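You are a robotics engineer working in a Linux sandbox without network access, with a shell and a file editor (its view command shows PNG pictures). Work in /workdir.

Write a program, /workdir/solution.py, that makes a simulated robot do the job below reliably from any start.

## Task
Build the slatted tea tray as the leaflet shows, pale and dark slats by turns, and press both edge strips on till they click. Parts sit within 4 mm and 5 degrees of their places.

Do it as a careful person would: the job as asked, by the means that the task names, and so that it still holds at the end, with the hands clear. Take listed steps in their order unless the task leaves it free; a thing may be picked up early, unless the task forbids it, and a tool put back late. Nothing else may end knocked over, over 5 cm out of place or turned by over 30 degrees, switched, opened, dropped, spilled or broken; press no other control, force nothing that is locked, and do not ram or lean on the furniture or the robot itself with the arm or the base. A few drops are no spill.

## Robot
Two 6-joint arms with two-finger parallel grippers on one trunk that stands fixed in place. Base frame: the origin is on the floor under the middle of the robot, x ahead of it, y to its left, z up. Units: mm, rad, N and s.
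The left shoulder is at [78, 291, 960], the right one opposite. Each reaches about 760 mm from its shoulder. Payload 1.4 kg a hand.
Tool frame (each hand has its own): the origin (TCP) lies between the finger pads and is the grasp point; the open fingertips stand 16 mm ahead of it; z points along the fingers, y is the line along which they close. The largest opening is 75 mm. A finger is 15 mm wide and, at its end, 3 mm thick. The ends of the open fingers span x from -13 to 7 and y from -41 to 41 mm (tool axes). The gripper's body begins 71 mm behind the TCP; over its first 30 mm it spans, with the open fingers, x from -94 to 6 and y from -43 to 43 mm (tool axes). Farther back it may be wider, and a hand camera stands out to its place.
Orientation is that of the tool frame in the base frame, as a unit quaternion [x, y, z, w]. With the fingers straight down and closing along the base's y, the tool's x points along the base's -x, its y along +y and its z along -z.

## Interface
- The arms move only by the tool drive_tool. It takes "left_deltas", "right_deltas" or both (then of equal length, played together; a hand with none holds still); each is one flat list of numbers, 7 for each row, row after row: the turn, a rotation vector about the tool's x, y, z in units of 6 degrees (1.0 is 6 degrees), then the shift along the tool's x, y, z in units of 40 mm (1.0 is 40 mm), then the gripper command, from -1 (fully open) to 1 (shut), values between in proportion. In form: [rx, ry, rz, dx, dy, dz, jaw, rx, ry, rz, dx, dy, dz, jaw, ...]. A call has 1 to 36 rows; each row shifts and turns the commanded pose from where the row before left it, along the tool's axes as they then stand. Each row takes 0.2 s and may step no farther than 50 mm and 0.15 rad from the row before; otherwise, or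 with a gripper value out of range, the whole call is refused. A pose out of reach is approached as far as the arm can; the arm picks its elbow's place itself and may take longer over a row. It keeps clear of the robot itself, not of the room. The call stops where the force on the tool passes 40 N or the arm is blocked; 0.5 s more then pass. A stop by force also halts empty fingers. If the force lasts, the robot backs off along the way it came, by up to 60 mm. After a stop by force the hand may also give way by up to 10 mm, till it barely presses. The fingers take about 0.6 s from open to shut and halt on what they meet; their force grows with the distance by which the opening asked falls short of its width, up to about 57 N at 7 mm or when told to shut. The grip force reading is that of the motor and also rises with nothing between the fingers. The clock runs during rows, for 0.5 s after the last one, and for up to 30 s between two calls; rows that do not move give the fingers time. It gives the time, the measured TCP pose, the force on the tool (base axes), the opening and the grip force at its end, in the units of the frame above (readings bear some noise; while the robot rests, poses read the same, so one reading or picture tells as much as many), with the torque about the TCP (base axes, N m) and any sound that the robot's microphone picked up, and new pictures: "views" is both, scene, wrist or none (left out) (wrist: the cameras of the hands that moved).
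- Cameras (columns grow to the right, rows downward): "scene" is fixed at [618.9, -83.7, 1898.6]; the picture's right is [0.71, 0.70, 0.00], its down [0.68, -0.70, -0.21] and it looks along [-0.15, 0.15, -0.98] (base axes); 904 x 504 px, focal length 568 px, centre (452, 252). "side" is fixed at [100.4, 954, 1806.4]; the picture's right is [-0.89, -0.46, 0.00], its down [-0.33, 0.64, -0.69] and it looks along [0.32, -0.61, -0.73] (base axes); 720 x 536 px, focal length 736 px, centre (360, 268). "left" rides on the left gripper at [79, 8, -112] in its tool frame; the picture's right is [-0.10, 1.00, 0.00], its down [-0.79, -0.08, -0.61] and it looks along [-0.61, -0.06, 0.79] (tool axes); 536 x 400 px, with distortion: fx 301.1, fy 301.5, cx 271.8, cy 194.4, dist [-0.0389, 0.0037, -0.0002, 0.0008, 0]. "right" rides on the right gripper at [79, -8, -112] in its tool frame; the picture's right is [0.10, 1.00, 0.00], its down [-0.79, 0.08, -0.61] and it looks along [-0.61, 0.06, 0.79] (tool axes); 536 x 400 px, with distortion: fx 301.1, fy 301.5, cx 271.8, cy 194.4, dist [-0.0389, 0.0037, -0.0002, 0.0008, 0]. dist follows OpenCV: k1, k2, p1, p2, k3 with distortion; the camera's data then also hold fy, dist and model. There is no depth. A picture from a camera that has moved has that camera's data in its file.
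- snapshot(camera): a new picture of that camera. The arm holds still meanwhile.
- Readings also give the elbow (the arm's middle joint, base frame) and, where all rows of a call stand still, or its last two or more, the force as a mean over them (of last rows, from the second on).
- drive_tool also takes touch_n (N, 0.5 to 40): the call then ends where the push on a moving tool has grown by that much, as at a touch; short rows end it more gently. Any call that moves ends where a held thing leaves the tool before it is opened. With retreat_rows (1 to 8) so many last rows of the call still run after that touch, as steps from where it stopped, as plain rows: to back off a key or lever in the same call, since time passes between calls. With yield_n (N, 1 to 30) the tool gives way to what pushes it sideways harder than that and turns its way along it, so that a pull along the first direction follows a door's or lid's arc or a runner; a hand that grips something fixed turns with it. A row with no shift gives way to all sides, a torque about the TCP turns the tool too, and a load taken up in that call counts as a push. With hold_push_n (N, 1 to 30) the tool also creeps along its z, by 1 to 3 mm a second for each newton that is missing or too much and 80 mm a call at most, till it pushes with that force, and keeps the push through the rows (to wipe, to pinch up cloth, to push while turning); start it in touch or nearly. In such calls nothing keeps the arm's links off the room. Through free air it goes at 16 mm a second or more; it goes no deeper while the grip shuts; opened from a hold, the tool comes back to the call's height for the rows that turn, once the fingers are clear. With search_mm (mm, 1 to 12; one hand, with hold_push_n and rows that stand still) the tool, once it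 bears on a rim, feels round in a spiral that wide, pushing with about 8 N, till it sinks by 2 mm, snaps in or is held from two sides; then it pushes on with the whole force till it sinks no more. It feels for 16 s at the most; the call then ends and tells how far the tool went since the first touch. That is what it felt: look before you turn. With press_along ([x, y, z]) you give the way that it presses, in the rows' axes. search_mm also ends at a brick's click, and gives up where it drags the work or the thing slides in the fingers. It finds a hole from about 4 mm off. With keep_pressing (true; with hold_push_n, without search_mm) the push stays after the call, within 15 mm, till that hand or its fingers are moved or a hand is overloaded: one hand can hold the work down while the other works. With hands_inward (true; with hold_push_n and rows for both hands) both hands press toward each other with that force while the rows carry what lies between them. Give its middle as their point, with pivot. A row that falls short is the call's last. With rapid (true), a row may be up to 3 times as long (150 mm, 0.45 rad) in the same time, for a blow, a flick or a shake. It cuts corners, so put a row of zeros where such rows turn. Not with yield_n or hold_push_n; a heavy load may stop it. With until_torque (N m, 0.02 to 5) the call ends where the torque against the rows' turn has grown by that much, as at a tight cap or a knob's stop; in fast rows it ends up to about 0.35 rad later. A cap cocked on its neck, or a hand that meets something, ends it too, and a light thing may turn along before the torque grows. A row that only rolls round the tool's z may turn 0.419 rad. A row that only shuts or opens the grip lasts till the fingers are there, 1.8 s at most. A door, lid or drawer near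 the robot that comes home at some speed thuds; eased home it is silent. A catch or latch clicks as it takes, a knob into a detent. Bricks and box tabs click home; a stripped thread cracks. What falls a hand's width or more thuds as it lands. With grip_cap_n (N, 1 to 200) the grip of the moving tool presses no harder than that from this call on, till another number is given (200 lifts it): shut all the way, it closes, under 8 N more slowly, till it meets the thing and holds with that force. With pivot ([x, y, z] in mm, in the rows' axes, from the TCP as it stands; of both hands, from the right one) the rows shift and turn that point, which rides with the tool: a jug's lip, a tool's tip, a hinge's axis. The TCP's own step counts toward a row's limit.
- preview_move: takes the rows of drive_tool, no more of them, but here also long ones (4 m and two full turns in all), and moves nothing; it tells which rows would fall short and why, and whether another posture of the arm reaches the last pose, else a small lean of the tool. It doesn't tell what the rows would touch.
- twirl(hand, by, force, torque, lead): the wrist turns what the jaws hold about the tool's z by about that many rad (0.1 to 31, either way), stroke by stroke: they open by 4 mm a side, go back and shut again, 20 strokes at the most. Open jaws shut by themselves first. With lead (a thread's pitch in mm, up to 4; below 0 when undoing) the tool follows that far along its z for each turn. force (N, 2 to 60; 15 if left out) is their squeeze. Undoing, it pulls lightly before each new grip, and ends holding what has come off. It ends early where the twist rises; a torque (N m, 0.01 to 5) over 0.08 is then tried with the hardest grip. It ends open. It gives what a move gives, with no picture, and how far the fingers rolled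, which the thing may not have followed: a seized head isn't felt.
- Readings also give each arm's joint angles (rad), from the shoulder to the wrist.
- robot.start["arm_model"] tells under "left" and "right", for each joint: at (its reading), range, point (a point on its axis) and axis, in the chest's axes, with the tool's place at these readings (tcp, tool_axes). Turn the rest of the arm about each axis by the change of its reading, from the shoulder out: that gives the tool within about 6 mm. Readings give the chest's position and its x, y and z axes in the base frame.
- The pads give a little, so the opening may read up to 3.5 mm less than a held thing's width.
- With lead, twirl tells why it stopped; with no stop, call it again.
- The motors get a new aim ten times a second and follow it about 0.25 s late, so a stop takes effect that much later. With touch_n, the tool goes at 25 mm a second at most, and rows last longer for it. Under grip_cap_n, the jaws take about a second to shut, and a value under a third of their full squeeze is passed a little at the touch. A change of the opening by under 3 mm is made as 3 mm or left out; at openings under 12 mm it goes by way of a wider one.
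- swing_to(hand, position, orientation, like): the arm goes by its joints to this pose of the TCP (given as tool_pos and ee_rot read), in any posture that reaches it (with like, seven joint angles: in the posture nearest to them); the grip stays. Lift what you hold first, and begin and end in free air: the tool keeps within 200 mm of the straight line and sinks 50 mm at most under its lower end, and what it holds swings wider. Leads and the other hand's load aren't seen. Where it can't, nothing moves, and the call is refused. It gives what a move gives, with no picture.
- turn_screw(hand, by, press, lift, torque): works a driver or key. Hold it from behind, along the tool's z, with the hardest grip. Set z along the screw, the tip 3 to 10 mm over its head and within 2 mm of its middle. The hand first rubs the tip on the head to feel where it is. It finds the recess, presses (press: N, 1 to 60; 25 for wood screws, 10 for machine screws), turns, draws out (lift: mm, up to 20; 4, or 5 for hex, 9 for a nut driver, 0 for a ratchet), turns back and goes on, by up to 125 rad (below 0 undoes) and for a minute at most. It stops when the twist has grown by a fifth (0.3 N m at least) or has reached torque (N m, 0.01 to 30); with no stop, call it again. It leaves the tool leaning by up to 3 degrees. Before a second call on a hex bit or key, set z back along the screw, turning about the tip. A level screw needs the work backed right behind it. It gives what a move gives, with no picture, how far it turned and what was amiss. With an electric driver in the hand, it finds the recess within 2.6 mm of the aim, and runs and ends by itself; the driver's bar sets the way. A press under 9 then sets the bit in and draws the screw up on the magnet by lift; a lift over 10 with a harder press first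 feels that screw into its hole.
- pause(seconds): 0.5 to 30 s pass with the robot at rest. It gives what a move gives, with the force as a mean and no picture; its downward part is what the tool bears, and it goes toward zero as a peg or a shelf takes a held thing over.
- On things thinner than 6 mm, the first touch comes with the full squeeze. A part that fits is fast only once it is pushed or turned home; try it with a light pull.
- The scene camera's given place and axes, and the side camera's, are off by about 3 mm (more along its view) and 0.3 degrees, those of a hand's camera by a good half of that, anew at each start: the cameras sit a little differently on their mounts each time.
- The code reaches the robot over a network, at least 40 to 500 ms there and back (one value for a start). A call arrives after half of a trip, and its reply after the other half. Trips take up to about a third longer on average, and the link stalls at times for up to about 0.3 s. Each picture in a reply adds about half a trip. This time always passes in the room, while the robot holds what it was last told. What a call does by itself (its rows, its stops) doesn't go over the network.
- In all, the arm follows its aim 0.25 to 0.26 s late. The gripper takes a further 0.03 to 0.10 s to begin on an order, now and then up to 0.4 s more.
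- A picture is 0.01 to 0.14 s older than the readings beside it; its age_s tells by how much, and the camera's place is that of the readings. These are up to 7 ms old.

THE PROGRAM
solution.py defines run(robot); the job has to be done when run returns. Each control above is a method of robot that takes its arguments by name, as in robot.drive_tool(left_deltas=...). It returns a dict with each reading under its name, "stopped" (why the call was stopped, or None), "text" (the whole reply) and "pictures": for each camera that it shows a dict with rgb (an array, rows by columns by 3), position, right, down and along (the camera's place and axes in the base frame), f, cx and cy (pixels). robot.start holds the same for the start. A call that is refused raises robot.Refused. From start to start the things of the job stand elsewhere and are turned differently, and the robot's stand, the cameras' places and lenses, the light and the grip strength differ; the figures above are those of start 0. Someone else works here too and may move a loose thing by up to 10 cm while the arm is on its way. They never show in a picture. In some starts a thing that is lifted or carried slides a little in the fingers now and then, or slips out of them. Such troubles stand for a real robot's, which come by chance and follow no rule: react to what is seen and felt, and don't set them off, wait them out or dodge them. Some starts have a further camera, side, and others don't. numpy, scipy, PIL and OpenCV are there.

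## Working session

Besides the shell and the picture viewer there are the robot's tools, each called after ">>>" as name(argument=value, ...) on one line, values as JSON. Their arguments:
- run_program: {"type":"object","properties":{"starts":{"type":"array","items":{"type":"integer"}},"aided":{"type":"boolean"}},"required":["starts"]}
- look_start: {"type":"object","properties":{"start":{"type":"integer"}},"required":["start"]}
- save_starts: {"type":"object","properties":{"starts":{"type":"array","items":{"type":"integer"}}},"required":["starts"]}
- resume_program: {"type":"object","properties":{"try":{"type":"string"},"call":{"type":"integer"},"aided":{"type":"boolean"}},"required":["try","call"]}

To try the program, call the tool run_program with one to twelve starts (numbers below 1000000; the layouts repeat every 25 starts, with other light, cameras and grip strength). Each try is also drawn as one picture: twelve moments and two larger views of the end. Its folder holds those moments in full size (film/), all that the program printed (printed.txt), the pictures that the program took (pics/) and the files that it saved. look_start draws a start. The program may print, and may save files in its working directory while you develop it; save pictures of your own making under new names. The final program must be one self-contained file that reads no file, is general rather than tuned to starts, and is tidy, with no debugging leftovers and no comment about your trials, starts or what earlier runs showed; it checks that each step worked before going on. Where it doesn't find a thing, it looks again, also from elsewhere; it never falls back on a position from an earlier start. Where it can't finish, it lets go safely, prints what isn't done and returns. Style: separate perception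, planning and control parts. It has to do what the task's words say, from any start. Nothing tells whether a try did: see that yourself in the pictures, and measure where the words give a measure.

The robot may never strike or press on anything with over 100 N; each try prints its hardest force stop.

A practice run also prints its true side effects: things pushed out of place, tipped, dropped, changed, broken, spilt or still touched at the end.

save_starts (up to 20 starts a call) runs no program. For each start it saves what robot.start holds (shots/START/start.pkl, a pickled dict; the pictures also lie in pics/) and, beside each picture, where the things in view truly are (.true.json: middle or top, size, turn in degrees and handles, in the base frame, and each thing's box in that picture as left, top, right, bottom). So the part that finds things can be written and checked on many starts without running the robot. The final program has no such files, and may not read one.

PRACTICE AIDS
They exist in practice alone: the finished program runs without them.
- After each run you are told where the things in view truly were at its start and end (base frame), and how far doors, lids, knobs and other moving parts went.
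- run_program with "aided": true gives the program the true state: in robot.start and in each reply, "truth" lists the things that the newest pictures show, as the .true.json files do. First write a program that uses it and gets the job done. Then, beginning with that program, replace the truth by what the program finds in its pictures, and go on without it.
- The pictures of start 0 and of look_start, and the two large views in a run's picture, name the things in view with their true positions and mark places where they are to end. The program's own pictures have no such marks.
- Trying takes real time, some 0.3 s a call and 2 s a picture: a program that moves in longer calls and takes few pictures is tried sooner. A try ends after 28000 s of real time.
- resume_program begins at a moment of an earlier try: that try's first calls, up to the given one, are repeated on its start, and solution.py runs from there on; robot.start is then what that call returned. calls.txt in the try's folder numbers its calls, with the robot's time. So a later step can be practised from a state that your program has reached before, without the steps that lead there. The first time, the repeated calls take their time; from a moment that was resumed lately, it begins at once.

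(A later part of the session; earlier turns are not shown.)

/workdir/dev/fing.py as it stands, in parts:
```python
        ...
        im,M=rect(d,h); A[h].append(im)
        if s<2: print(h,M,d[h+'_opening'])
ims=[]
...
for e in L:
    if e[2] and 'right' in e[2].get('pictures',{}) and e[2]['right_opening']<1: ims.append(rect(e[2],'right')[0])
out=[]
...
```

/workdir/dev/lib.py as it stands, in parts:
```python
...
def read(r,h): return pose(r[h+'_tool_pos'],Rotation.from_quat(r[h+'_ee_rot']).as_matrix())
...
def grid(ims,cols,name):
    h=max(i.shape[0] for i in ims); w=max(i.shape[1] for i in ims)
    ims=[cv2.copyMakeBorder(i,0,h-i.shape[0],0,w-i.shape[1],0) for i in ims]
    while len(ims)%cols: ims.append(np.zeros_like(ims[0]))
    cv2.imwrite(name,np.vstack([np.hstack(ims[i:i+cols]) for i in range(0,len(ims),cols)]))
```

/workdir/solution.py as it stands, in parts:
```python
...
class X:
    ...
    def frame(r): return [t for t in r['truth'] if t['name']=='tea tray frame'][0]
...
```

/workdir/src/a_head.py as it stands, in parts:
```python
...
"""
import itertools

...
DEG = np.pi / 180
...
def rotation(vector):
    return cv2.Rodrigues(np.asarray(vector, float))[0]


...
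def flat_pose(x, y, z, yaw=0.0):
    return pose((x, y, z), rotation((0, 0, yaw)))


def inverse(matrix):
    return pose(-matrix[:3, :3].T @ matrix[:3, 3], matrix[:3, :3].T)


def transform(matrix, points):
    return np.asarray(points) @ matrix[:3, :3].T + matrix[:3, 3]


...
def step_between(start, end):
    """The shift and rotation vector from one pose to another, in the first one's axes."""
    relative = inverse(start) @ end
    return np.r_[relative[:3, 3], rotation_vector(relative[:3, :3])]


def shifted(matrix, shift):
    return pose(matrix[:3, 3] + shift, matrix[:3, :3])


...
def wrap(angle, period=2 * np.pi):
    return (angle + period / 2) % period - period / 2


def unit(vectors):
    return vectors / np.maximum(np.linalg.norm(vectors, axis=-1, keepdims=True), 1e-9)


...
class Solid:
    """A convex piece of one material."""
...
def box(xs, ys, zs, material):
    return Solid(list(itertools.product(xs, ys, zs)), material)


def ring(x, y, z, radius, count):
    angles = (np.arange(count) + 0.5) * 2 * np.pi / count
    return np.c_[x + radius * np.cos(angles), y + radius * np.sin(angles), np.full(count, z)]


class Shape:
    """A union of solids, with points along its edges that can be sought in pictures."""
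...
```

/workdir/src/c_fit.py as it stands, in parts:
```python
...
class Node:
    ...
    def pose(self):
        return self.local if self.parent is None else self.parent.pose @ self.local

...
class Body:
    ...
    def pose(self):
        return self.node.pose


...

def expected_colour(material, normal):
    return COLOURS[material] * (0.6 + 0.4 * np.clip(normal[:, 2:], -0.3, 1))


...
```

View /workdir/a.png

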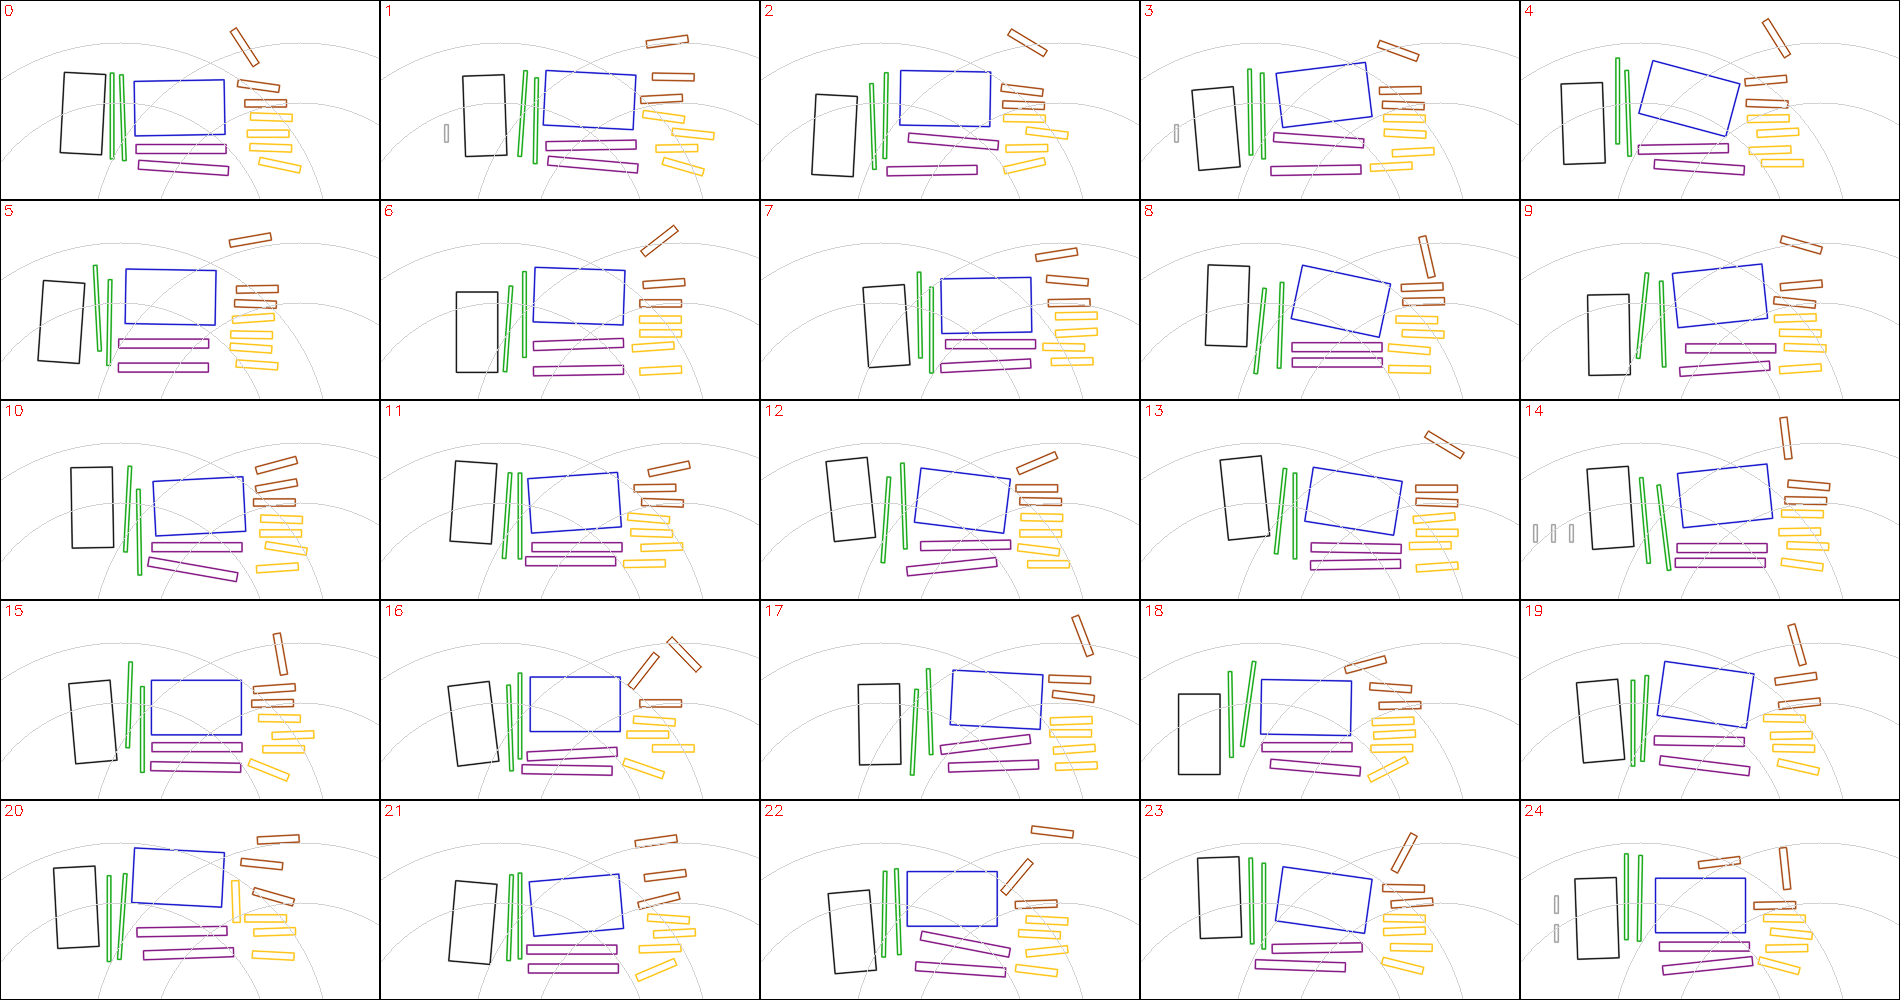

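```bash
cd /workdir; sed -i "s/and e\[2\]\['right_opening'\]<1/and e[2].get('right_opening',9)<1/; s/if s<2: print(h,M,d\[h+'_opening'\])/MM.setdefault(h,[]).append(np.r_[M[:3,3],np.degrees(rotation_vector(M[:3,:3]))]); RAW.setdefault(h,[]).append(d['pictures'][h]['rgb'])/; s/^A={/MM={};RAW={};A={/" dev/fing.py; cat >> dev/fing.py <<'E'
for h in MM: print(h,np.mean(MM[h],0),np.std(MM[h],0))
grid([cv2.resize(np.mean([(cv2.GaussianBlur(a,(0,0),1).max(2)>95)[...,None]*np.ones(3)*255 for a in RAW[h]],0)[120:320,130:420].astype(np.uint8),None,fx=3,fy=3) for h in RAW],2,'/workdir/b.png')
print([ (k, list(e[2].keys())) for k,e in enumerate(L) if e[0]=='snap'][0]); print({k:v for k,v in d['pictures']['left'].items() if k!='rgb'})
E
python3 dev/fing.py
```

```text
left [  79.15    7.72 -112.58  -28.44  -31.37   91.74] [0.83 0.79 0.18 0.07 0.08 0.05]
right [  78.92   -7.67 -112.87  -30.54  -27.72   81.09] [0.27 0.32 0.19 0.07 0.08 0.06]
(5, ['stopped', 'text', 'taken', 'truth', 'pictures'])
{'position': array([ 248.4,  230.7, 1088.1]), 'right': array([0.1, 1. , 0. ]), 'down': array([ 0.78, -0.08,  0.61]), 'along': array([ 0.61, -0.06, -0.79]), 'f': 301.1, 'cx': 271.8, 'cy': 194.4, 'fy': 301.5, 'dist': array([-0.04,  0.  , -0.  ,  0.  ,  0.  ]), 'model': 'radial', 'age_s': 0.03}
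```

View /workdir/a.png

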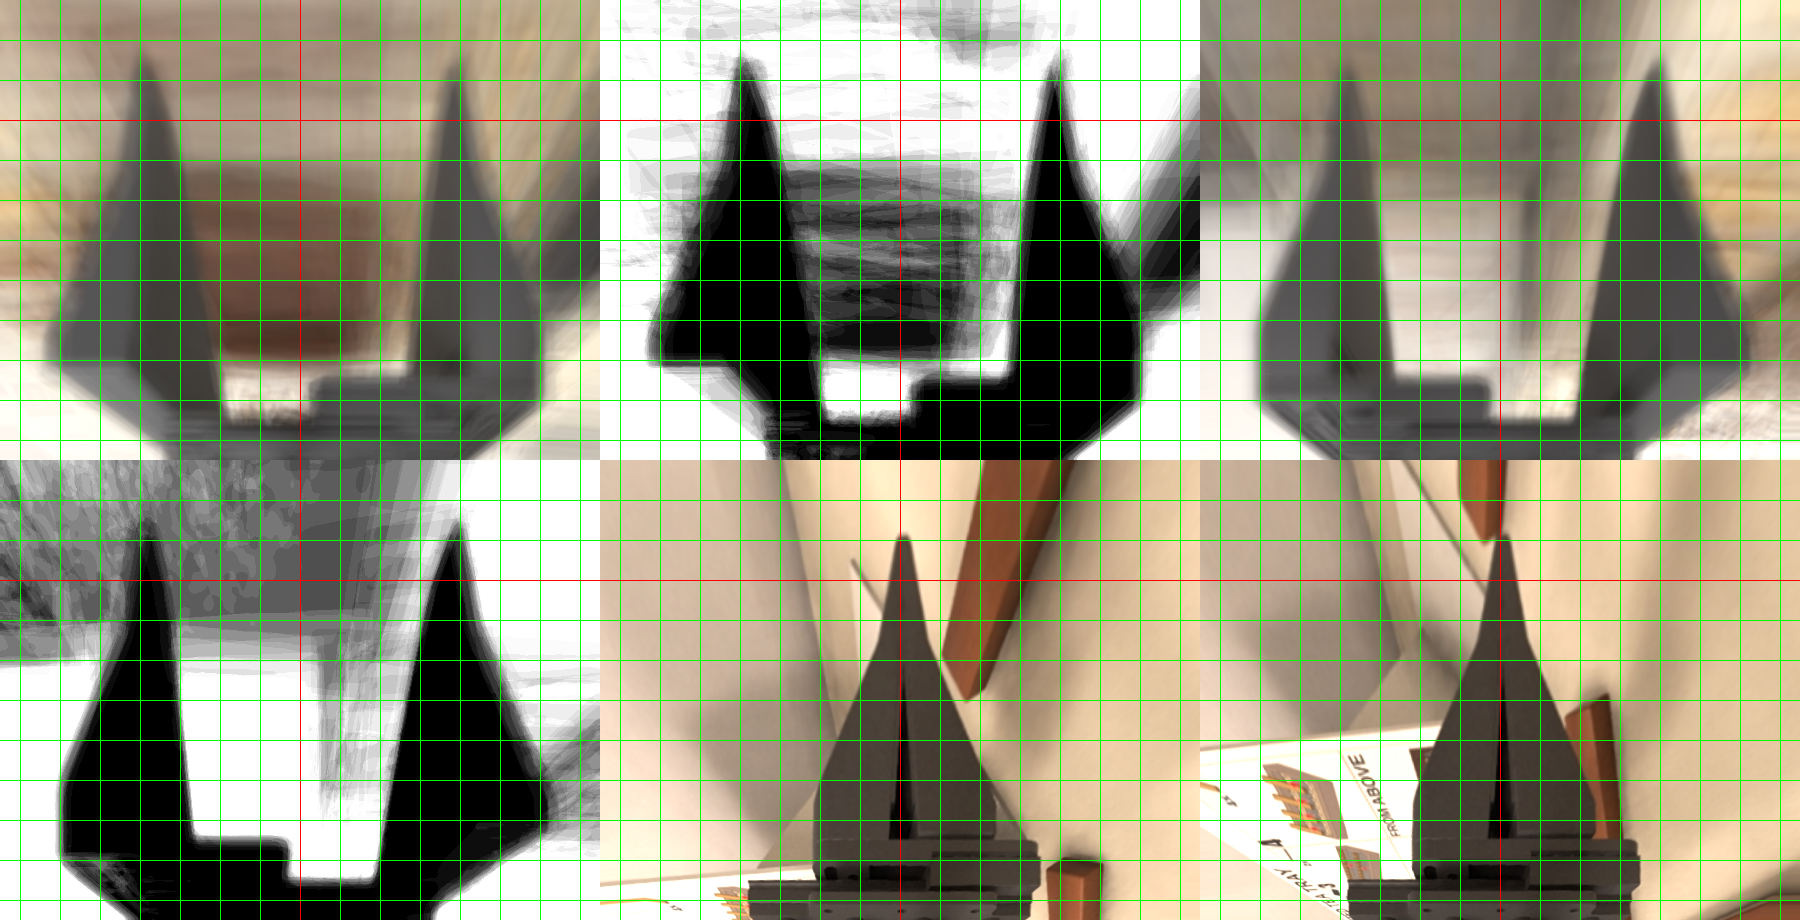

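View /workdir/b.png

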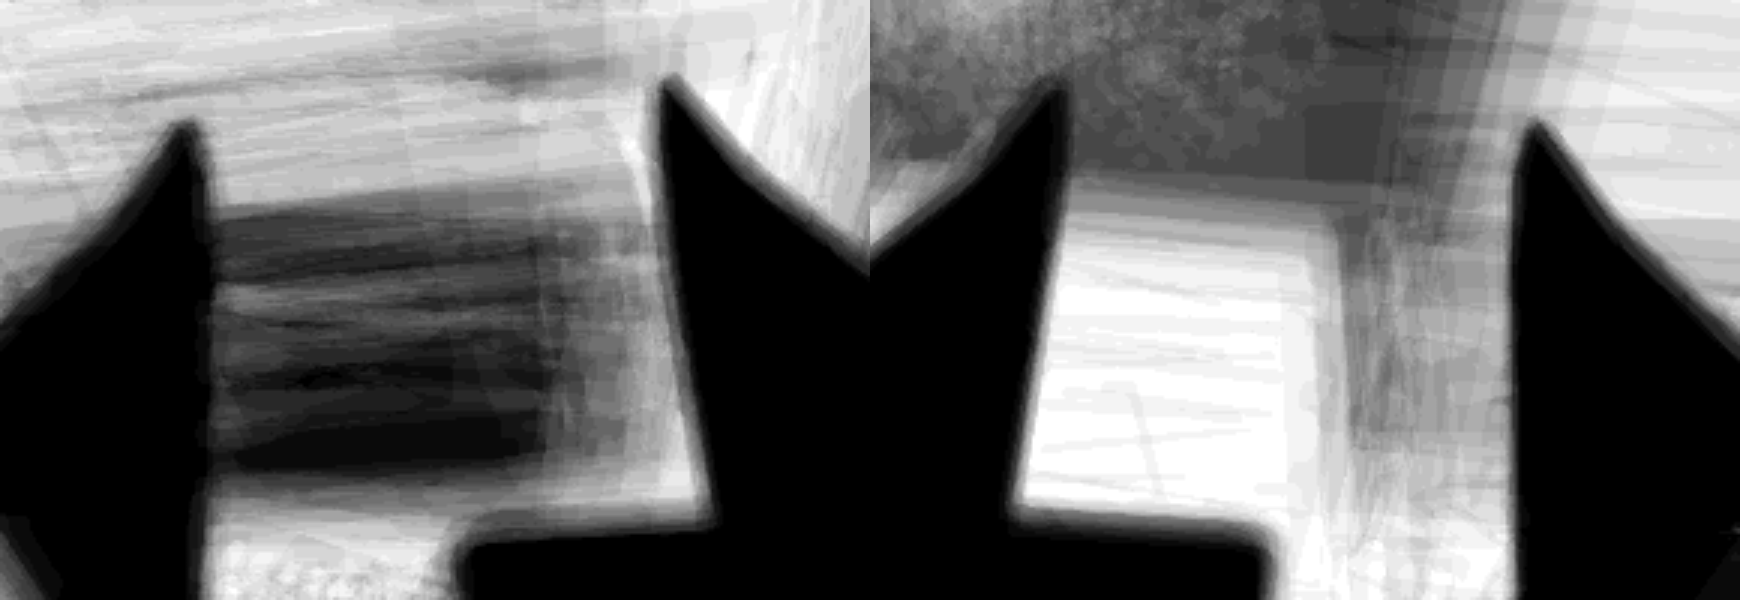

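```bash
cd /workdir; cp -r src src_old; cat > src/b_models.py <<'E'


# ======================================================================================
# Models of the kit. A part's origin is the middle of its underside, x runs along it.
# ======================================================================================

TABLE, PALE, DARK, WALNUT, BLACK, BRASS, HOLE, ROBOT = range(8)
COLOURS = np.array([(215, 207, 185), (222, 178, 108), (140, 85, 58), (112, 74, 62), (52, 52, 57),
                    (165, 122, 35), (35, 22, 16), (58, 58, 58)], float)
SIDES = (-1, 1)

TABLE_Z = 740.0
FLOOR_Z, POCKET_Z, WALL_Z, PEG_Z = 8.0, 35.0, 60.2, 70.0
INNER_X, INNER_Y = 136.4, 71.2
POCKET_Y, POCKET_HALF, POCKET_END = 40.0, 6.7, 144.4
PEG_X, PEG_Y = 120.0, 76.0
NOTCH_PITCH, NOTCH_HALF, NOTCH_Z = 37.0, 12.6, 13.0


def both_ways(half):
    return -half, half


def frame_shape():
    solids = [box(both_ways(150), both_ways(91), (0, FLOOR_Z), WALNUT)]
    inner, outer = POCKET_Y - POCKET_HALF, POCKET_Y + POCKET_HALF
    for side in SIDES:
        solids += [box(both_ways(150), (side * INNER_Y, side * 91), (FLOOR_Z, WALL_Z), WALNUT),
                   box((side * INNER_X, side * 150), both_ways(INNER_Y), (FLOOR_Z, POCKET_Z), WALNUT),
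                   box((side * POCKET_END, side * 150), both_ways(INNER_Y), (POCKET_Z, WALL_Z), WALNUT)]
        solids += [box((side * INNER_X, side * POCKET_END), span, (POCKET_Z, WALL_Z), WALNUT)
                   for span in ((-INNER_Y, -outer), both_ways(inner), (outer, INNER_Y))]
        for end in SIDES:
            rings = [ring(end * PEG_X, side * PEG_Y, z, radius, 8)
                     for z, radius in ((WALL_Z, 3.0), (WALL_Z + 6.5, 3.0), (PEG_Z, 1.5))]
            solids.append(Solid(np.vstack(rings), BRASS))
    return Shape(solids, 4.0)


def pan_shape():
    """A black tub with a rib for a handle. Only its outer edges show."""
    corners = [(end * (134 - inset - a), side * (69 - inset - b), z) for end in SIDES for side in SIDES
               for inset, z in ((5, 0), (0, 21)) for a, b in ((0, 7), (2, 2), (7, 0))]
    return Shape([Solid(corners, BLACK)], 4.0)


def bearer_shape():
    solids = [box(both_ways(143), both_ways(6), (0, NOTCH_Z), PALE)]
    for tooth in range(-4, 4):
        start, end = tooth * NOTCH_PITCH + NOTCH_HALF, (tooth + 1) * NOTCH_PITCH - NOTCH_HALF
        foot = (start if tooth > -4 else -143, end if tooth < 3 else 143)
        top = (start + 1.8 if tooth > -4 else -143, end - 1.8 if tooth < 3 else 143)
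        solids.append(Solid([(x, side * 6, z) for side in SIDES
                             for span, z in ((foot, NOTCH_Z), (foot, 18), (top, 20)) for x in span], PALE))
    return Shape(solids, 3.0)


def slat_shape(material):
    return Shape([box(both_ways(69.5), both_ways(12), (0, 12), material)], 3.0)


def strip_shape():
    holes = [Solid(np.vstack([ring(end * PEG_X, 0, z, 3.8, 10) for z in (-0.05, 12.05)]), HOLE) for end in SIDES]
    return Shape([box(both_ways(150), both_ways(15), (0, 12), WALNUT)] + holes, 4.0)


@dataclass(eq=False)
class Kind:
    """One sort of part: its shape, how it is held and where it goes in the frame."""

    name: str
    shape: Shape
    count: int
    grip_width: float = 0.0
    tips_z: float = 3.0         # of the fingertips over the part's underside
    grip_range: float = 0.0     # how far from the middle it may be held
    most_pitch: float = 30 * DEG
    entry_z: float = WALL_Z     # of its underside in the frame, where it first meets something
    play: tuple = (1.0, 1.0)    # along and across, as it goes in
    places: tuple = ()

    @property
    def size(self):
        return self.shape.high - self.shape.low

    @property
    def material(self):
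        return self.shape.solids[0].material


def slat_kind(name, material, notches):
    places = tuple(flat_pose(notch * NOTCH_PITCH, 0, POCKET_Z + NOTCH_Z, 90 * DEG) for notch in notches)
    return Kind(name, slat_shape(material), len(places), 24, grip_range=20, play=(1.7, 2.0), places=places)


FRAME = Kind("frame", frame_shape(), 1)
PAN = Kind("drip pan", pan_shape(), 1, 10, tips_z=7, grip_range=24, most_pitch=25 * DEG, play=(3.0, 3.0),
           places=(flat_pose(0, 0, FLOOR_Z),))
BEARER = Kind("bearer", bearer_shape(), 2, 12, grip_range=56, play=(1.4, 0.7),
              places=tuple(flat_pose(0, side * POCKET_Y, POCKET_Z) for side in SIDES))
PALE_SLAT = slat_kind("pale slat", PALE, (-3, -1, 1, 3))
DARK_SLAT = slat_kind("dark slat", DARK, (-2, 0, 2))
STRIP = Kind("edge strip", strip_shape(), 2, 30, tips_z=4, grip_range=60, entry_z=PEG_Z, play=(1.8, 1.8),
             places=tuple(flat_pose(0, side * PEG_Y, WALL_Z) for side in SIDES))
KINDS = (FRAME, PAN, STRIP, BEARER, PALE_SLAT, DARK_SLAT)
LEAFLET_ORDER = (PAN, BEARER, PALE_SLAT, DARK_SLAT, STRIP)


# ======================================================================================
# Models of the hand, in the tool frame
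# ======================================================================================

TIP = np.array([0.0, 0.0, 16.0])
FINGER_SECTIONS = ((16, -8, 7, 3), (-15, -26, 7, 7.5), (-55, -54, 7, 23), (-72, -66, 7, 23))


def finger_shape(side, margin):
    """A finger whose pad lies in the plane y = 0. A section is its z, back, front and thickness."""
    rims = [[(x, side * y, z + margin) for x in (back - margin, front + margin) for y in (-margin, thick + margin)]
            for z, back, front, thick in FINGER_SECTIONS]
    return Shape([Solid(lower + upper, ROBOT) for lower, upper in zip(rims, rims[1:])])


FINGERS = {side: finger_shape(side, 1.2) for side in SIDES}
PALM = Shape([box((-95, 8), both_ways(44), (-105, -62), ROBOT), box((-78, -10), both_ways(34), (-200, -105), ROBOT)])
CAMERA_MOUNT = Shape([box((62, 108), both_ways(24), (-146, -103), ROBOT),
                      box((-10, 80), both_ways(14), (-160, -128), ROBOT)])


def hand_points(opening):
    """Points all over the hand's surface, to test its clearance."""
    rims = np.array([[(x, side * (opening / 2 + y), z) for side in SIDES for x in np.linspace(back, front, 4)
                      for y in (0, thick)] for z, back, front, thick in FINGER_SECTIONS])
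    fingers = [np.linspace(lower, upper, 5).reshape(-1, 3) for lower, upper in zip(rims, rims[1:])]
    palm = itertools.product(np.linspace(-94, 8, 6), np.linspace(-43, 43, 5), (-71, -101))
    camera = itertools.product((68, 90), (-22, 0, 22), (-104,))
    behind = itertools.product((108,), (-22, 0, 22), (-127,))
    return np.vstack(fingers + [list(palm), list(camera), list(behind)])


DOWN = np.diag([-1.0, 1.0, -1.0])


def hand_axes(yaw, pitch=0.0, roll=0.0):
    """Fingers down and closing across the yaw; the pitch leans them along it, the roll to its left."""
    return rotation((0, 0, yaw)) @ rotation((roll, 0, 0)) @ rotation((0, -pitch, 0)) @ DOWN


def hand_angles(axes):
    yaw, roll, back = Rotation.from_matrix(axes @ DOWN).as_euler("ZXY")
    return yaw, -back, roll
E
sed -i 's/^import itertools$/import itertools\nfrom dataclasses import dataclass/' src/a_head.py
sed -i 's/^def expected_colour/SINK = 1.0\n\n\ndef expected_colour/' src/c_fit.py
cat > src/e_kinematics.py <<'E'


# ======================================================================================
# Planning: an arm's kinematics, and how far its hand truly lies from its readings
# ======================================================================================

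def angle_about(axis, start, end):
    return np.arctan2(np.linalg.det([axis, start, end]), start @ end - (axis @ start) * (axis @ end))


class Kinematics:
    """A base swing, three parallel joints and a two-joint wrist, from the robot's own arm model."""

    def __init__(self, model, chest):
        used = [k for k, axis in enumerate(model["axis"]) if np.any(axis)]
        self.at, self.limits = np.array(model["at"])[used], np.array(model["range"])[used]
        self.axes, self.points = unit(np.array(model["axis"])[used]), np.array(model["point"])[used] + chest
        self.rest = pose(np.add(model["tcp"], chest), Rotation.from_matrix(np.transpose(model["tool_axes"])).as_matrix())
        self.wrist = self.points[5] + self.axes[5] * ((self.points[4] - self.points[5]) @ self.axes[5])
        self.base = self.points[0, :2]
        self.links = np.diff(self.points[1:4], axis=0)
        self.lengths = np.linalg.norm(self.links, axis=1)

    def solve(self, tool):
        """The joint angles for a pose, and the room in mm that the tightest joint has left."""
        base, shoulder, _, wrist_hinge = self.points[:4]
        swing_axis, hinge, _, _, side_axis, roll_axis = self.axes
        move = tool @ inverse(self.rest)
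        wrist = transform(move, self.wrist) - base
        swing = angle_about(swing_axis, self.wrist - base, wrist)
        back = rotation(-swing * swing_axis)
        turned = back @ move[:3, :3]
        side = np.arcsin(np.clip(hinge @ turned @ roll_axis, -1, 1)) - np.arcsin(hinge @ roll_axis)
        side *= np.sign(np.linalg.det([hinge, side_axis, roll_axis]))
        sideways = rotation(side * side_axis)
        tilt = angle_about(hinge, sideways @ roll_axis, turned @ roll_axis)
        tilted = rotation(tilt * hinge)
        roll = angle_about(roll_axis, side_axis, (tilted @ sideways).T @ turned @ side_axis)
        span = base + back @ wrist - tilted @ (self.wrist - wrist_hinge) - shoulder
        cosine = (span @ span - self.lengths @ self.lengths) / (2 * self.lengths.prod())
        bend = np.arccos(np.clip(cosine, -1, 1)) - angle_about(hinge, *self.links)
        lift = angle_about(hinge, self.links[0] + rotation(bend * hinge) @ self.links[1], span)
        joints = wrap(self.at + (swing, lift, bend, tilt - lift - bend, side, roll))
        to_limits = min((joints - self.limits[:, 0]).min(), (self.limits[:, 1] - joints).min())
        return joints, min(self.lengths.sum() - np.linalg.norm(span), 150 * to_limits)

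    def frames(self, joints):
        """The joints' axes and points at these angles."""
        move, axes, points = np.eye(4), [], []
        for axis, point, angle in zip(self.axes, self.points, joints - self.at):
            axes.append(move[:3, :3] @ axis)
            points.append(transform(move, point))
            turn = rotation(angle * axis)
            move = move @ pose(point - turn @ point, turn)
        return np.array(axes), np.array(points)

    def polar(self, tool):
        """A pose as heading, radius and height about the arm's base, and the hand's three angles."""
        x, y = tool[:2, 3] - self.base
        heading, (yaw, pitch, roll) = np.arctan2(y, x), hand_angles(tool[:3, :3])
        return np.array([heading, np.hypot(x, y), tool[2, 3], wrap(yaw - heading), pitch, roll])

    def from_polar(self, heading, radius, z, yaw, pitch=0.0, roll=0.0):
        position = np.r_[self.base + radius * np.array([np.cos(heading), np.sin(heading)]), z]
        return pose(position, hand_axes(heading + yaw, pitch, roll))

    def within_reach(self, tool, room=1.0):
        """The pose itself, or the nearest in or out along the radius that the arm reaches."""
        outward = np.r_[unit(tool[:2, 3] - self.base), 0]
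        for shift in sorted(np.arange(-200, 100, 2.0), key=abs):
            if self.solve(shifted(tool, shift * outward))[1] >= room:
                return shifted(tool, shift * outward)
        return None
E
cat > dev/build.py <<'E'
import sys,glob
src=''.join(open(f).read() for f in sorted(glob.glob('/workdir/src/[a-z]_*.py')))
for extra in sys.argv[1:]: src+='\n\n'+open(extra).read()
open('/workdir/solution.py','w').write(src); compile(src,'solution.py','exec'); print(len(src.split('\n')),'lines')
E
sed -i "s/\[a-c\]_\*/[a-z]_*/" dev/lib.py
cat > /tmp/t.py <<'E'
exec(open('/workdir/dev/lib.py').read())
L=pickle.load(open('/workdir/runs/006_start22/log.pkl','rb')); d=L[0][2]
K={h:Kinematics(d['arm_model'][h],np.array(d['chest position'])) for h in ('left','right')}
for h,T,r in L[1::4]:
    if h in K:
        t=time.time(); q,room=K[h].solve(read(r,h)); t=time.time()-t
        print(h,(q-np.array(r[h+'_joint angles'])[[0,1,3,4,5,6]])*1000,round(room,1),round(t*1000,2),np.abs(K[h].from_polar(*K[h].polar(read(r,h)))-read(r,h)).max().round(6),K[h].polar(read(r,h))[3:]/DEG)
print([e[2]['text'] for e in L if e[0]=='snap'][0]); print(L[5][2]['taken']); print(L[8][2]['text'][:1500])
E
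python3 /tmp/t.py
```

```text
left [-0.99 -0.11  0.39 -0.71 -1.13 -0.02] 32.8 0.36 0.0 [-0.11  0.35  0.46]
right [ 1.19  2.39 -2.75  2.58  2.15  0.78] 13.6 0.22 0.0 [ 74.88  14.92 -55.6 ]
right [ 1.37 -1.26  6.39 -4.59  1.42  0.53] 11.1 0.17 0.0 [ 74.67  15.31 -56.41]
right [ 0.44 -0.04  1.52  0.03  1.14 -1.09] 24.3 0.16 0.0 [ 74.22  15.98 -57.68]
right [ 0.21  1.7  -0.95 -0.83  1.01  0.96] 68.4 0.16 0.0 [ 75.66  14.66 -55.84]
left [ 0.38  1.27 -0.55  0.61  1.1   0.38] 56.9 0.22 0.0 [-61.09  19.95   0.38]
left [ 0.94 -0.54  0.59  0.62 -0.19  0.45] 90.7 0.15 0.0 [-59.3   20.99   3.73]
left [-0.84  0.48  0.64 -0.77  1.66  1.05] 125.3 0.18 0.0 [-55.58  20.92   2.98]
left [-0.19 -0.97  0.55 -0.63  0.3   0.52] 158.5 0.15 0.0 [-53.    20.91   3.55]
left [-0.07  0.24  0.25  0.52 -0.42 -0.4 ] 158.4 0.15 0.0 [-53.    20.92   3.68]
taken

t: 18.7
left_tool_pos: [199.3, 517.7, 978.3]
left_ee_rot: [-0.474, 0.881, 0.002, 0.0]
left_wrist_force: [-0.6, -1.4, -0.7]
left_ft_torque: [0.0, 0.0, 0.01]
left_opening: 74.9
left_gripper_force: 0.1
left_joint angles: [-0.998, 0.112, 0.0, 1.714, 1.314, 1.574, -0.009]
left_elbow: [87.0, 341.9, 1221.9]
right_tool_pos: [777.0, -272.6, 798.5]
right_ee_rot: [-0.594, 0.647, -0.291, 0.38]
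right_wrist_force: [-7.7, -1.0, 1.2]
right_ft_torque: [0.01, -0.04, -0.04]
right_opening: 0.0
right_gripper_force: 37.5
right_joint angles: [0.101, 1.37, 0.0, 0.756, 0.017, 1.58, -1.389]
right_elbow: [337.1, -272.0, 1013.1]
right joints allow a turn about the tool's z of: [0.873, -0.524]
chest position: [0.0, -0.2, 960.0]
chest axes: [[1.0, 0.0, 0.0], [0.0, 1.0, 0.0], [0.0, 0.0, 1.0]]
```

```bash
cd /workdir; cat > dev/tour.py <<'E'
import pickle
def read(r,h): return pose(r[h+'_tool_pos'],Rotation.from_quat(r[h+'_ee_rot']).as_matrix())
def run(robot):
    r=robot.start; log=[('start',None,r)]
    K={h:Kinematics(r['arm_model'][h],np.array(r['chest position'])) for h in ('left','right')}
    cmd={h:read(r,h) for h in K}
    def go(h,T,jaw=0.0,look=False):
        T=K[h].within_reach(T,3)
        if T is None: print('skip'); return
        a,b=K[h].polar(cmd[h]),K[h].polar(T); d=np.abs(b-a)
        n=int(np.ceil(max(np.linalg.norm([d[0]*600,d[1],d[2]])/35,(d[0]+d[3:].sum())/0.12,1)))
        rows=[]
        for u in np.arange(1,n+1)/n:
            P=K[h].within_reach(K[h].from_polar(*(a+u*(b-a))))
            s=step_between(cmd[h],P); rows.append(list(s[3:]/(6*DEG))+list(s[:3]/40)+[jaw]); cmd[h]=P
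        for k in range(0,len(rows),36):
            r=robot.drive_tool(**{h+'_deltas':[float(v) for v in np.ravel(rows[k:k+36])]},views='none')
            if r['stopped'] or 'out of reach' in r['text']: print(r['text'])
        if look:
            r=dict(r); r['pictures']=robot.snapshot(camera=h)['pictures']; log.append((h,T,r))
    for h,s in (('left',1),('right',-1)): go(h,K[h].from_polar(s*62*DEG,250,990,0))
    for c in ('scene','side'):
        if c in r['pictures']: log.append((c,None,robot.snapshot(camera=c)))
    if TOUR:
        f=[t for t in log[1][2]['truth'] if t['name']=='tea tray frame'][0]['centre']; fy=f[1]
        P=lambda x,y,z,yaw,p=0,r=0:pose((x,y,z),hand_axes(yaw*DEG,p*DEG,r*DEG))
        h='left'
        go(h,P(330,300,980,0))
        for T in [P(400,fy+100,930,-30,5),P(400,fy+170,880,-90,15),P(350,fy,810,-90,15),P(420,fy,810,-90,20),P(450,fy,860,-90,20),P(500,fy+50,860,-90,25),P(430,fy+50,860,0,20),P(430,fy+100,880,-45,0),
                  P(480,fy+220,850,0,15),P(480,fy+330,850,0,15),P(420,fy+250,880,-60,0),P(400,fy+170,880,-90,15)]: go(h,T,look=True)
        go(h,P(330,300,980,0)); go(h,K[h].from_polar(62*DEG,250,990,0))
        h='right'
        go(h,P(330,-300,980,0))
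        for T in [P(400,fy-150,930,30,5),P(400,fy-280,880,90,15),P(350,fy-280,810,90,15),P(450,fy-280,810,90,20),P(540,fy-280,810,90,25),P(430,fy-100,860,0,20),P(430,fy,860,0,25),P(430,fy-100,880,45,0),
                  P(600,fy-300,830,0,40),P(640,fy-280,830,80,15,-35),P(740,fy-300,830,80,15,-55),P(400,fy-280,880,90,15)]: go(h,T,look=True)
    pickle.dump(log,open('log.pkl','wb'))
TOUR=True
E
python3 dev/build.py dev/tour.py
```

```text
699 lines
```

>>> run_program(starts=[5,22,8,14], aided=true)

```text
start 5: the program ran to its end; ended at 97 s after 56 calls; force stops 0; side effects: none; picture: runs/007_start5/film.png
truly, at the start (base frame, mm): tea tray frame middle [578.0, 133.0, 775.0], turned -91.0 degrees; drip pan middle [495.0, 497.0, 751.0], turned -4.0 degrees; notched bearer middle [541.0, 377.0, 750.0], turned 3.0 degrees; notched bearer middle [493.0, 337.0, 750.0], turned -1.0 degrees; pale slat middle [352.0, -155.0, 746.0], turned -94.0 degrees; dark slat middle [555.0, -150.0, 746.0], turned -92.0 degrees; pale slat middle [408.0, -135.0, 746.0], turned -94.0 degrees; dark slat middle [604.0, -156.0, 746.0], turned -89.0 degrees; pale slat middle [452.0, -137.0, 746.0], turned -91.0 degrees; dark slat middle [768.0, -133.0, 746.0], turned 100.0 degrees; pale slat middle [507.0, -143.0, 746.0], turned -86.0 degrees; edge strip middle [343.0, 157.0, 746.0], turned -90.0 degrees; edge strip middle [423.0, 156.0, 746.0], turned -90.0 degrees
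truly, at the end (base frame, mm): tea tray frame middle [578.0, 133.0, 775.0], turned -91.0 degrees; drip pan middle [495.0, 497.0, 751.0], turned -4.0 degrees; notched bearer middle [541.0, 377.0, 750.0], turned 3.0 degrees; notched bearer middle [493.0, 337.0, 750.0], turned -1.0 degrees; pale slat middle [352.0, -155.0, 746.0], turned -94.0 degrees; dark slat middle [555.0, -150.0, 746.0], turned -92.0 degrees; pale slat middle [408.0, -135.0, 746.0], turned -94.0 degrees; dark slat middle [604.0, -156.0, 746.0], turned -89.0 degrees; pale slat middle [452.0, -137.0, 746.0], turned -91.0 degrees; dark slat middle [768.0, -133.0, 746.0], turned 100.0 degrees; pale slat middle [507.0, -143.0, 746.0], turned -86.0 degrees; edge strip middle [343.0, 157.0, 746.0], turned -90.0 degrees; edge strip middle [423.0, 156.0, 746.0], turned -90.0 degrees; short upright middle [457.0, 630.0, 790.0], turned -90.0 degrees; short upright middle [457.0, 690.0, 790.0], turned -90.0 degrees; short upright middle [457.0, 750.0, 790.0], turned -90.0 degrees

start 22: the program ran to its end; ended at 99 s after 56 calls; force stops 0; side effects: none; picture: runs/007_start22/film.png
truly, at the start (base frame, mm): tea tray frame middle [572.0, 61.0, 775.0], turned -90.0 degrees; drip pan middle [462.0, 394.0, 751.0], turned 5.0 degrees; notched bearer middle [521.0, 287.0, 750.0], turned -1.0 degrees; notched bearer middle [529.0, 242.0, 750.0], turned 2.0 degrees; pale slat middle [333.0, -220.0, 746.0], turned -97.0 degrees; dark slat middle [554.0, -219.0, 746.0], turned -88.0 degrees; pale slat middle [397.0, -255.0, 746.0], turned -84.0 degrees; dark slat middle [645.0, -155.0, 746.0], turned 140.0 degrees; pale slat middle [454.0, -230.0, 746.0], turned -93.0 degrees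; dark slat middle [795.0, -273.0, 746.0], turned 83.0 degrees; pale slat middle [500.0, -255.0, 746.0], turned 87.0 degrees; edge strip middle [337.0, 33.0, 746.0], turned -94.0 degrees; edge strip middle [421.0, 17.0, 746.0], turned -101.0 degrees
truly, at the end (base frame, mm): tea tray frame middle [572.0, 61.0, 775.0], turned -90.0 degrees; drip pan middle [462.0, 394.0, 751.0], turned 5.0 degrees; notched bearer middle [521.0, 287.0, 750.0], turned -1.0 degrees; notched bearer middle [529.0, 242.0, 750.0], turned 2.0 degrees; pale slat middle [333.0, -220.0, 746.0], turned -97.0 degrees; dark slat middle [554.0, -219.0, 746.0], turned -88.0 degrees; pale slat middle [397.0, -255.0, 746.0], turned -84.0 degrees; dark slat middle [645.0, -155.0, 746.0], turned 140.0 degrees; pale slat middle [454.0, -230.0, 746.0], turned -93.0 degrees; dark slat middle [795.0, -273.0, 746.0], turned 83.0 degrees; pale slat middle [500.0, -255.0, 746.0], turned 87.0 degrees; edge strip middle [337.0, 33.0, 746.0], turned -94.0 degrees; edge strip middle [421.0, 17.0, 746.0], turned -101.0 degrees; short upright middle [457.0, 530.0, 790.0], turned -90.0 degrees; short upright middle [457.0, 590.0, 790.0], turned -90.0 degrees; short upright middle [457.0, 650.0, 790.0], turned -90.0 degrees

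start 8: the program ran to its end; ended at 105 s after 56 calls; force stops 0; side effects: none; picture: runs/007_start8/film.png
truly, at the start (base frame, mm): tea tray frame middle [564.0, 32.0, 775.0], turned -102.0 degrees; drip pan middle [549.0, 410.0, 751.0], turned -2.0 degrees; notched bearer middle [465.0, 301.0, 750.0], turned -6.0 degrees; notched bearer middle [484.0, 233.0, 750.0], turned -2.0 degrees; pale slat middle [337.0, -197.0, 746.0], turned -91.0 degrees; dark slat middle [563.0, -244.0, 746.0], turned -89.0 degrees; pale slat middle [404.0, -196.0, 746.0], turned -95.0 degrees; dark slat middle [611.0, -239.0, 746.0], turned -88.0 degrees; pale slat middle [455.0, -242.0, 746.0], turned -92.0 degrees; dark slat middle [712.0, -255.0, 746.0], turned 13.0 degrees; pale slat middle [502.0, -221.0, 746.0], turned -91.0 degrees; edge strip middle [360.0, 44.0, 746.0], turned -90.0 degrees; edge strip middle [411.0, 45.0, 746.0], turned -90.0 degrees
truly, at the end (base frame, mm): tea tray frame middle [564.0, 32.0, 775.0], turned -102.0 degrees; drip pan middle [549.0, 410.0, 751.0], turned -2.0 degrees; notched bearer middle [465.0, 301.0, 750.0], turned -6.0 degrees; notched bearer middle [484.0, 233.0, 750.0], turned -2.0 degrees; pale slat middle [337.0, -197.0, 746.0], turned -91.0 degrees; dark slat middle [563.0, -244.0, 746.0], turned -89.0 degrees; pale slat middle [404.0, -196.0, 746.0], turned -95.0 degrees; dark slat middle [611.0, -239.0, 746.0], turned -88.0 degrees; pale slat middle [455.0, -242.0, 746.0], turned -92.0 degrees; dark slat middle [712.0, -255.0, 746.0], turned 13.0 degrees; pale slat middle [502.0, -221.0, 746.0], turned -91.0 degrees; edge strip middle [360.0, 44.0, 746.0], turned -90.0 degrees; edge strip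 middle [411.0, 45.0, 746.0], turned -90.0 degrees; short upright middle [457.0, 530.0, 790.0], turned -90.0 degrees; short upright middle [457.0, 590.0, 790.0], turned -90.0 degrees; short upright middle [457.0, 650.0, 790.0], turned -90.0 degrees

start 14: the program ran to its end; ended at 97 s after 56 calls; force stops 0; side effects: none; picture: runs/007_start14/film.png
truly, at the start (base frame, mm): tea tray frame middle [582.0, 18.0, 775.0], turned 96.0 degrees; drip pan middle [542.0, 400.0, 751.0], turned 4.0 degrees; notched bearer middle [500.0, 285.0, 750.0], turned 5.0 degrees; notched bearer middle [476.0, 222.0, 750.0], turned 7.0 degrees; pale slat middle [353.0, -239.0, 746.0], turned -98.0 degrees; dark slat middle [566.0, -251.0, 746.0], turned -91.0 degrees; pale slat middle [415.0, -258.0, 746.0], turned -92.0 degrees; dark slat middle [617.0, -261.0, 746.0], turned -95.0 degrees; pale slat middle [462.0, -231.0, 746.0], turned -89.0 degrees; dark slat middle [774.0, -185.0, 746.0], turned -173.0 degrees; pale slat middle [522.0, -240.0, 746.0], turned -91.0 degrees; edge strip middle [359.0, 34.0, 746.0], turned -90.0 degrees; edge strip middle [408.0, 28.0, 746.0], turned -90.0 degrees; short upright middle [457.0, 530.0, 790.0], turned -90.0 degrees; short upright middle [457.0, 590.0, 790.0], turned -90.0 degrees; short upright middle [457.0, 650.0, 790.0], turned -90.0 degrees
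truly, at the end (base frame, mm): tea tray frame middle [582.0, 18.0, 775.0], turned 96.0 degrees; drip pan middle [542.0, 400.0, 751.0], turned 4.0 degrees; notched bearer middle [500.0, 285.0, 750.0], turned 5.0 degrees; notched bearer middle [476.0, 222.0, 750.0], turned 7.0 degrees; pale slat middle [353.0, -239.0, 746.0], turned -98.0 degrees; dark slat middle [566.0, -251.0, 746.0], turned -91.0 degrees; pale slat middle [415.0, -258.0, 746.0], turned -92.0 degrees; dark slat middle [617.0, -261.0, 746.0], turned -95.0 degrees; pale slat middle [462.0, -231.0, 746.0], turned -89.0 degrees; dark slat middle [774.0, -185.0, 746.0], turned -173.0 degrees; pale slat middle [522.0, -240.0, 746.0], turned -91.0 degrees; edge strip middle [359.0, 34.0, 746.0], turned -90.0 degrees; edge strip middle [408.0, 28.0, 746.0], turned -90.0 degrees; short upright middle [457.0, 530.0, 790.0], turned -90.0 degrees; short upright middle [457.0, 590.0, 790.0], turned -90.0 degrees; short upright middle [457.0, 650.0, 790.0], turned -90.0 degrees
```

```bash
cd /workdir; sed -i 's/^TOUR=True/TOUR=False/' solution.py; tail -1 solution.py
```

```text
TOUR=False
```

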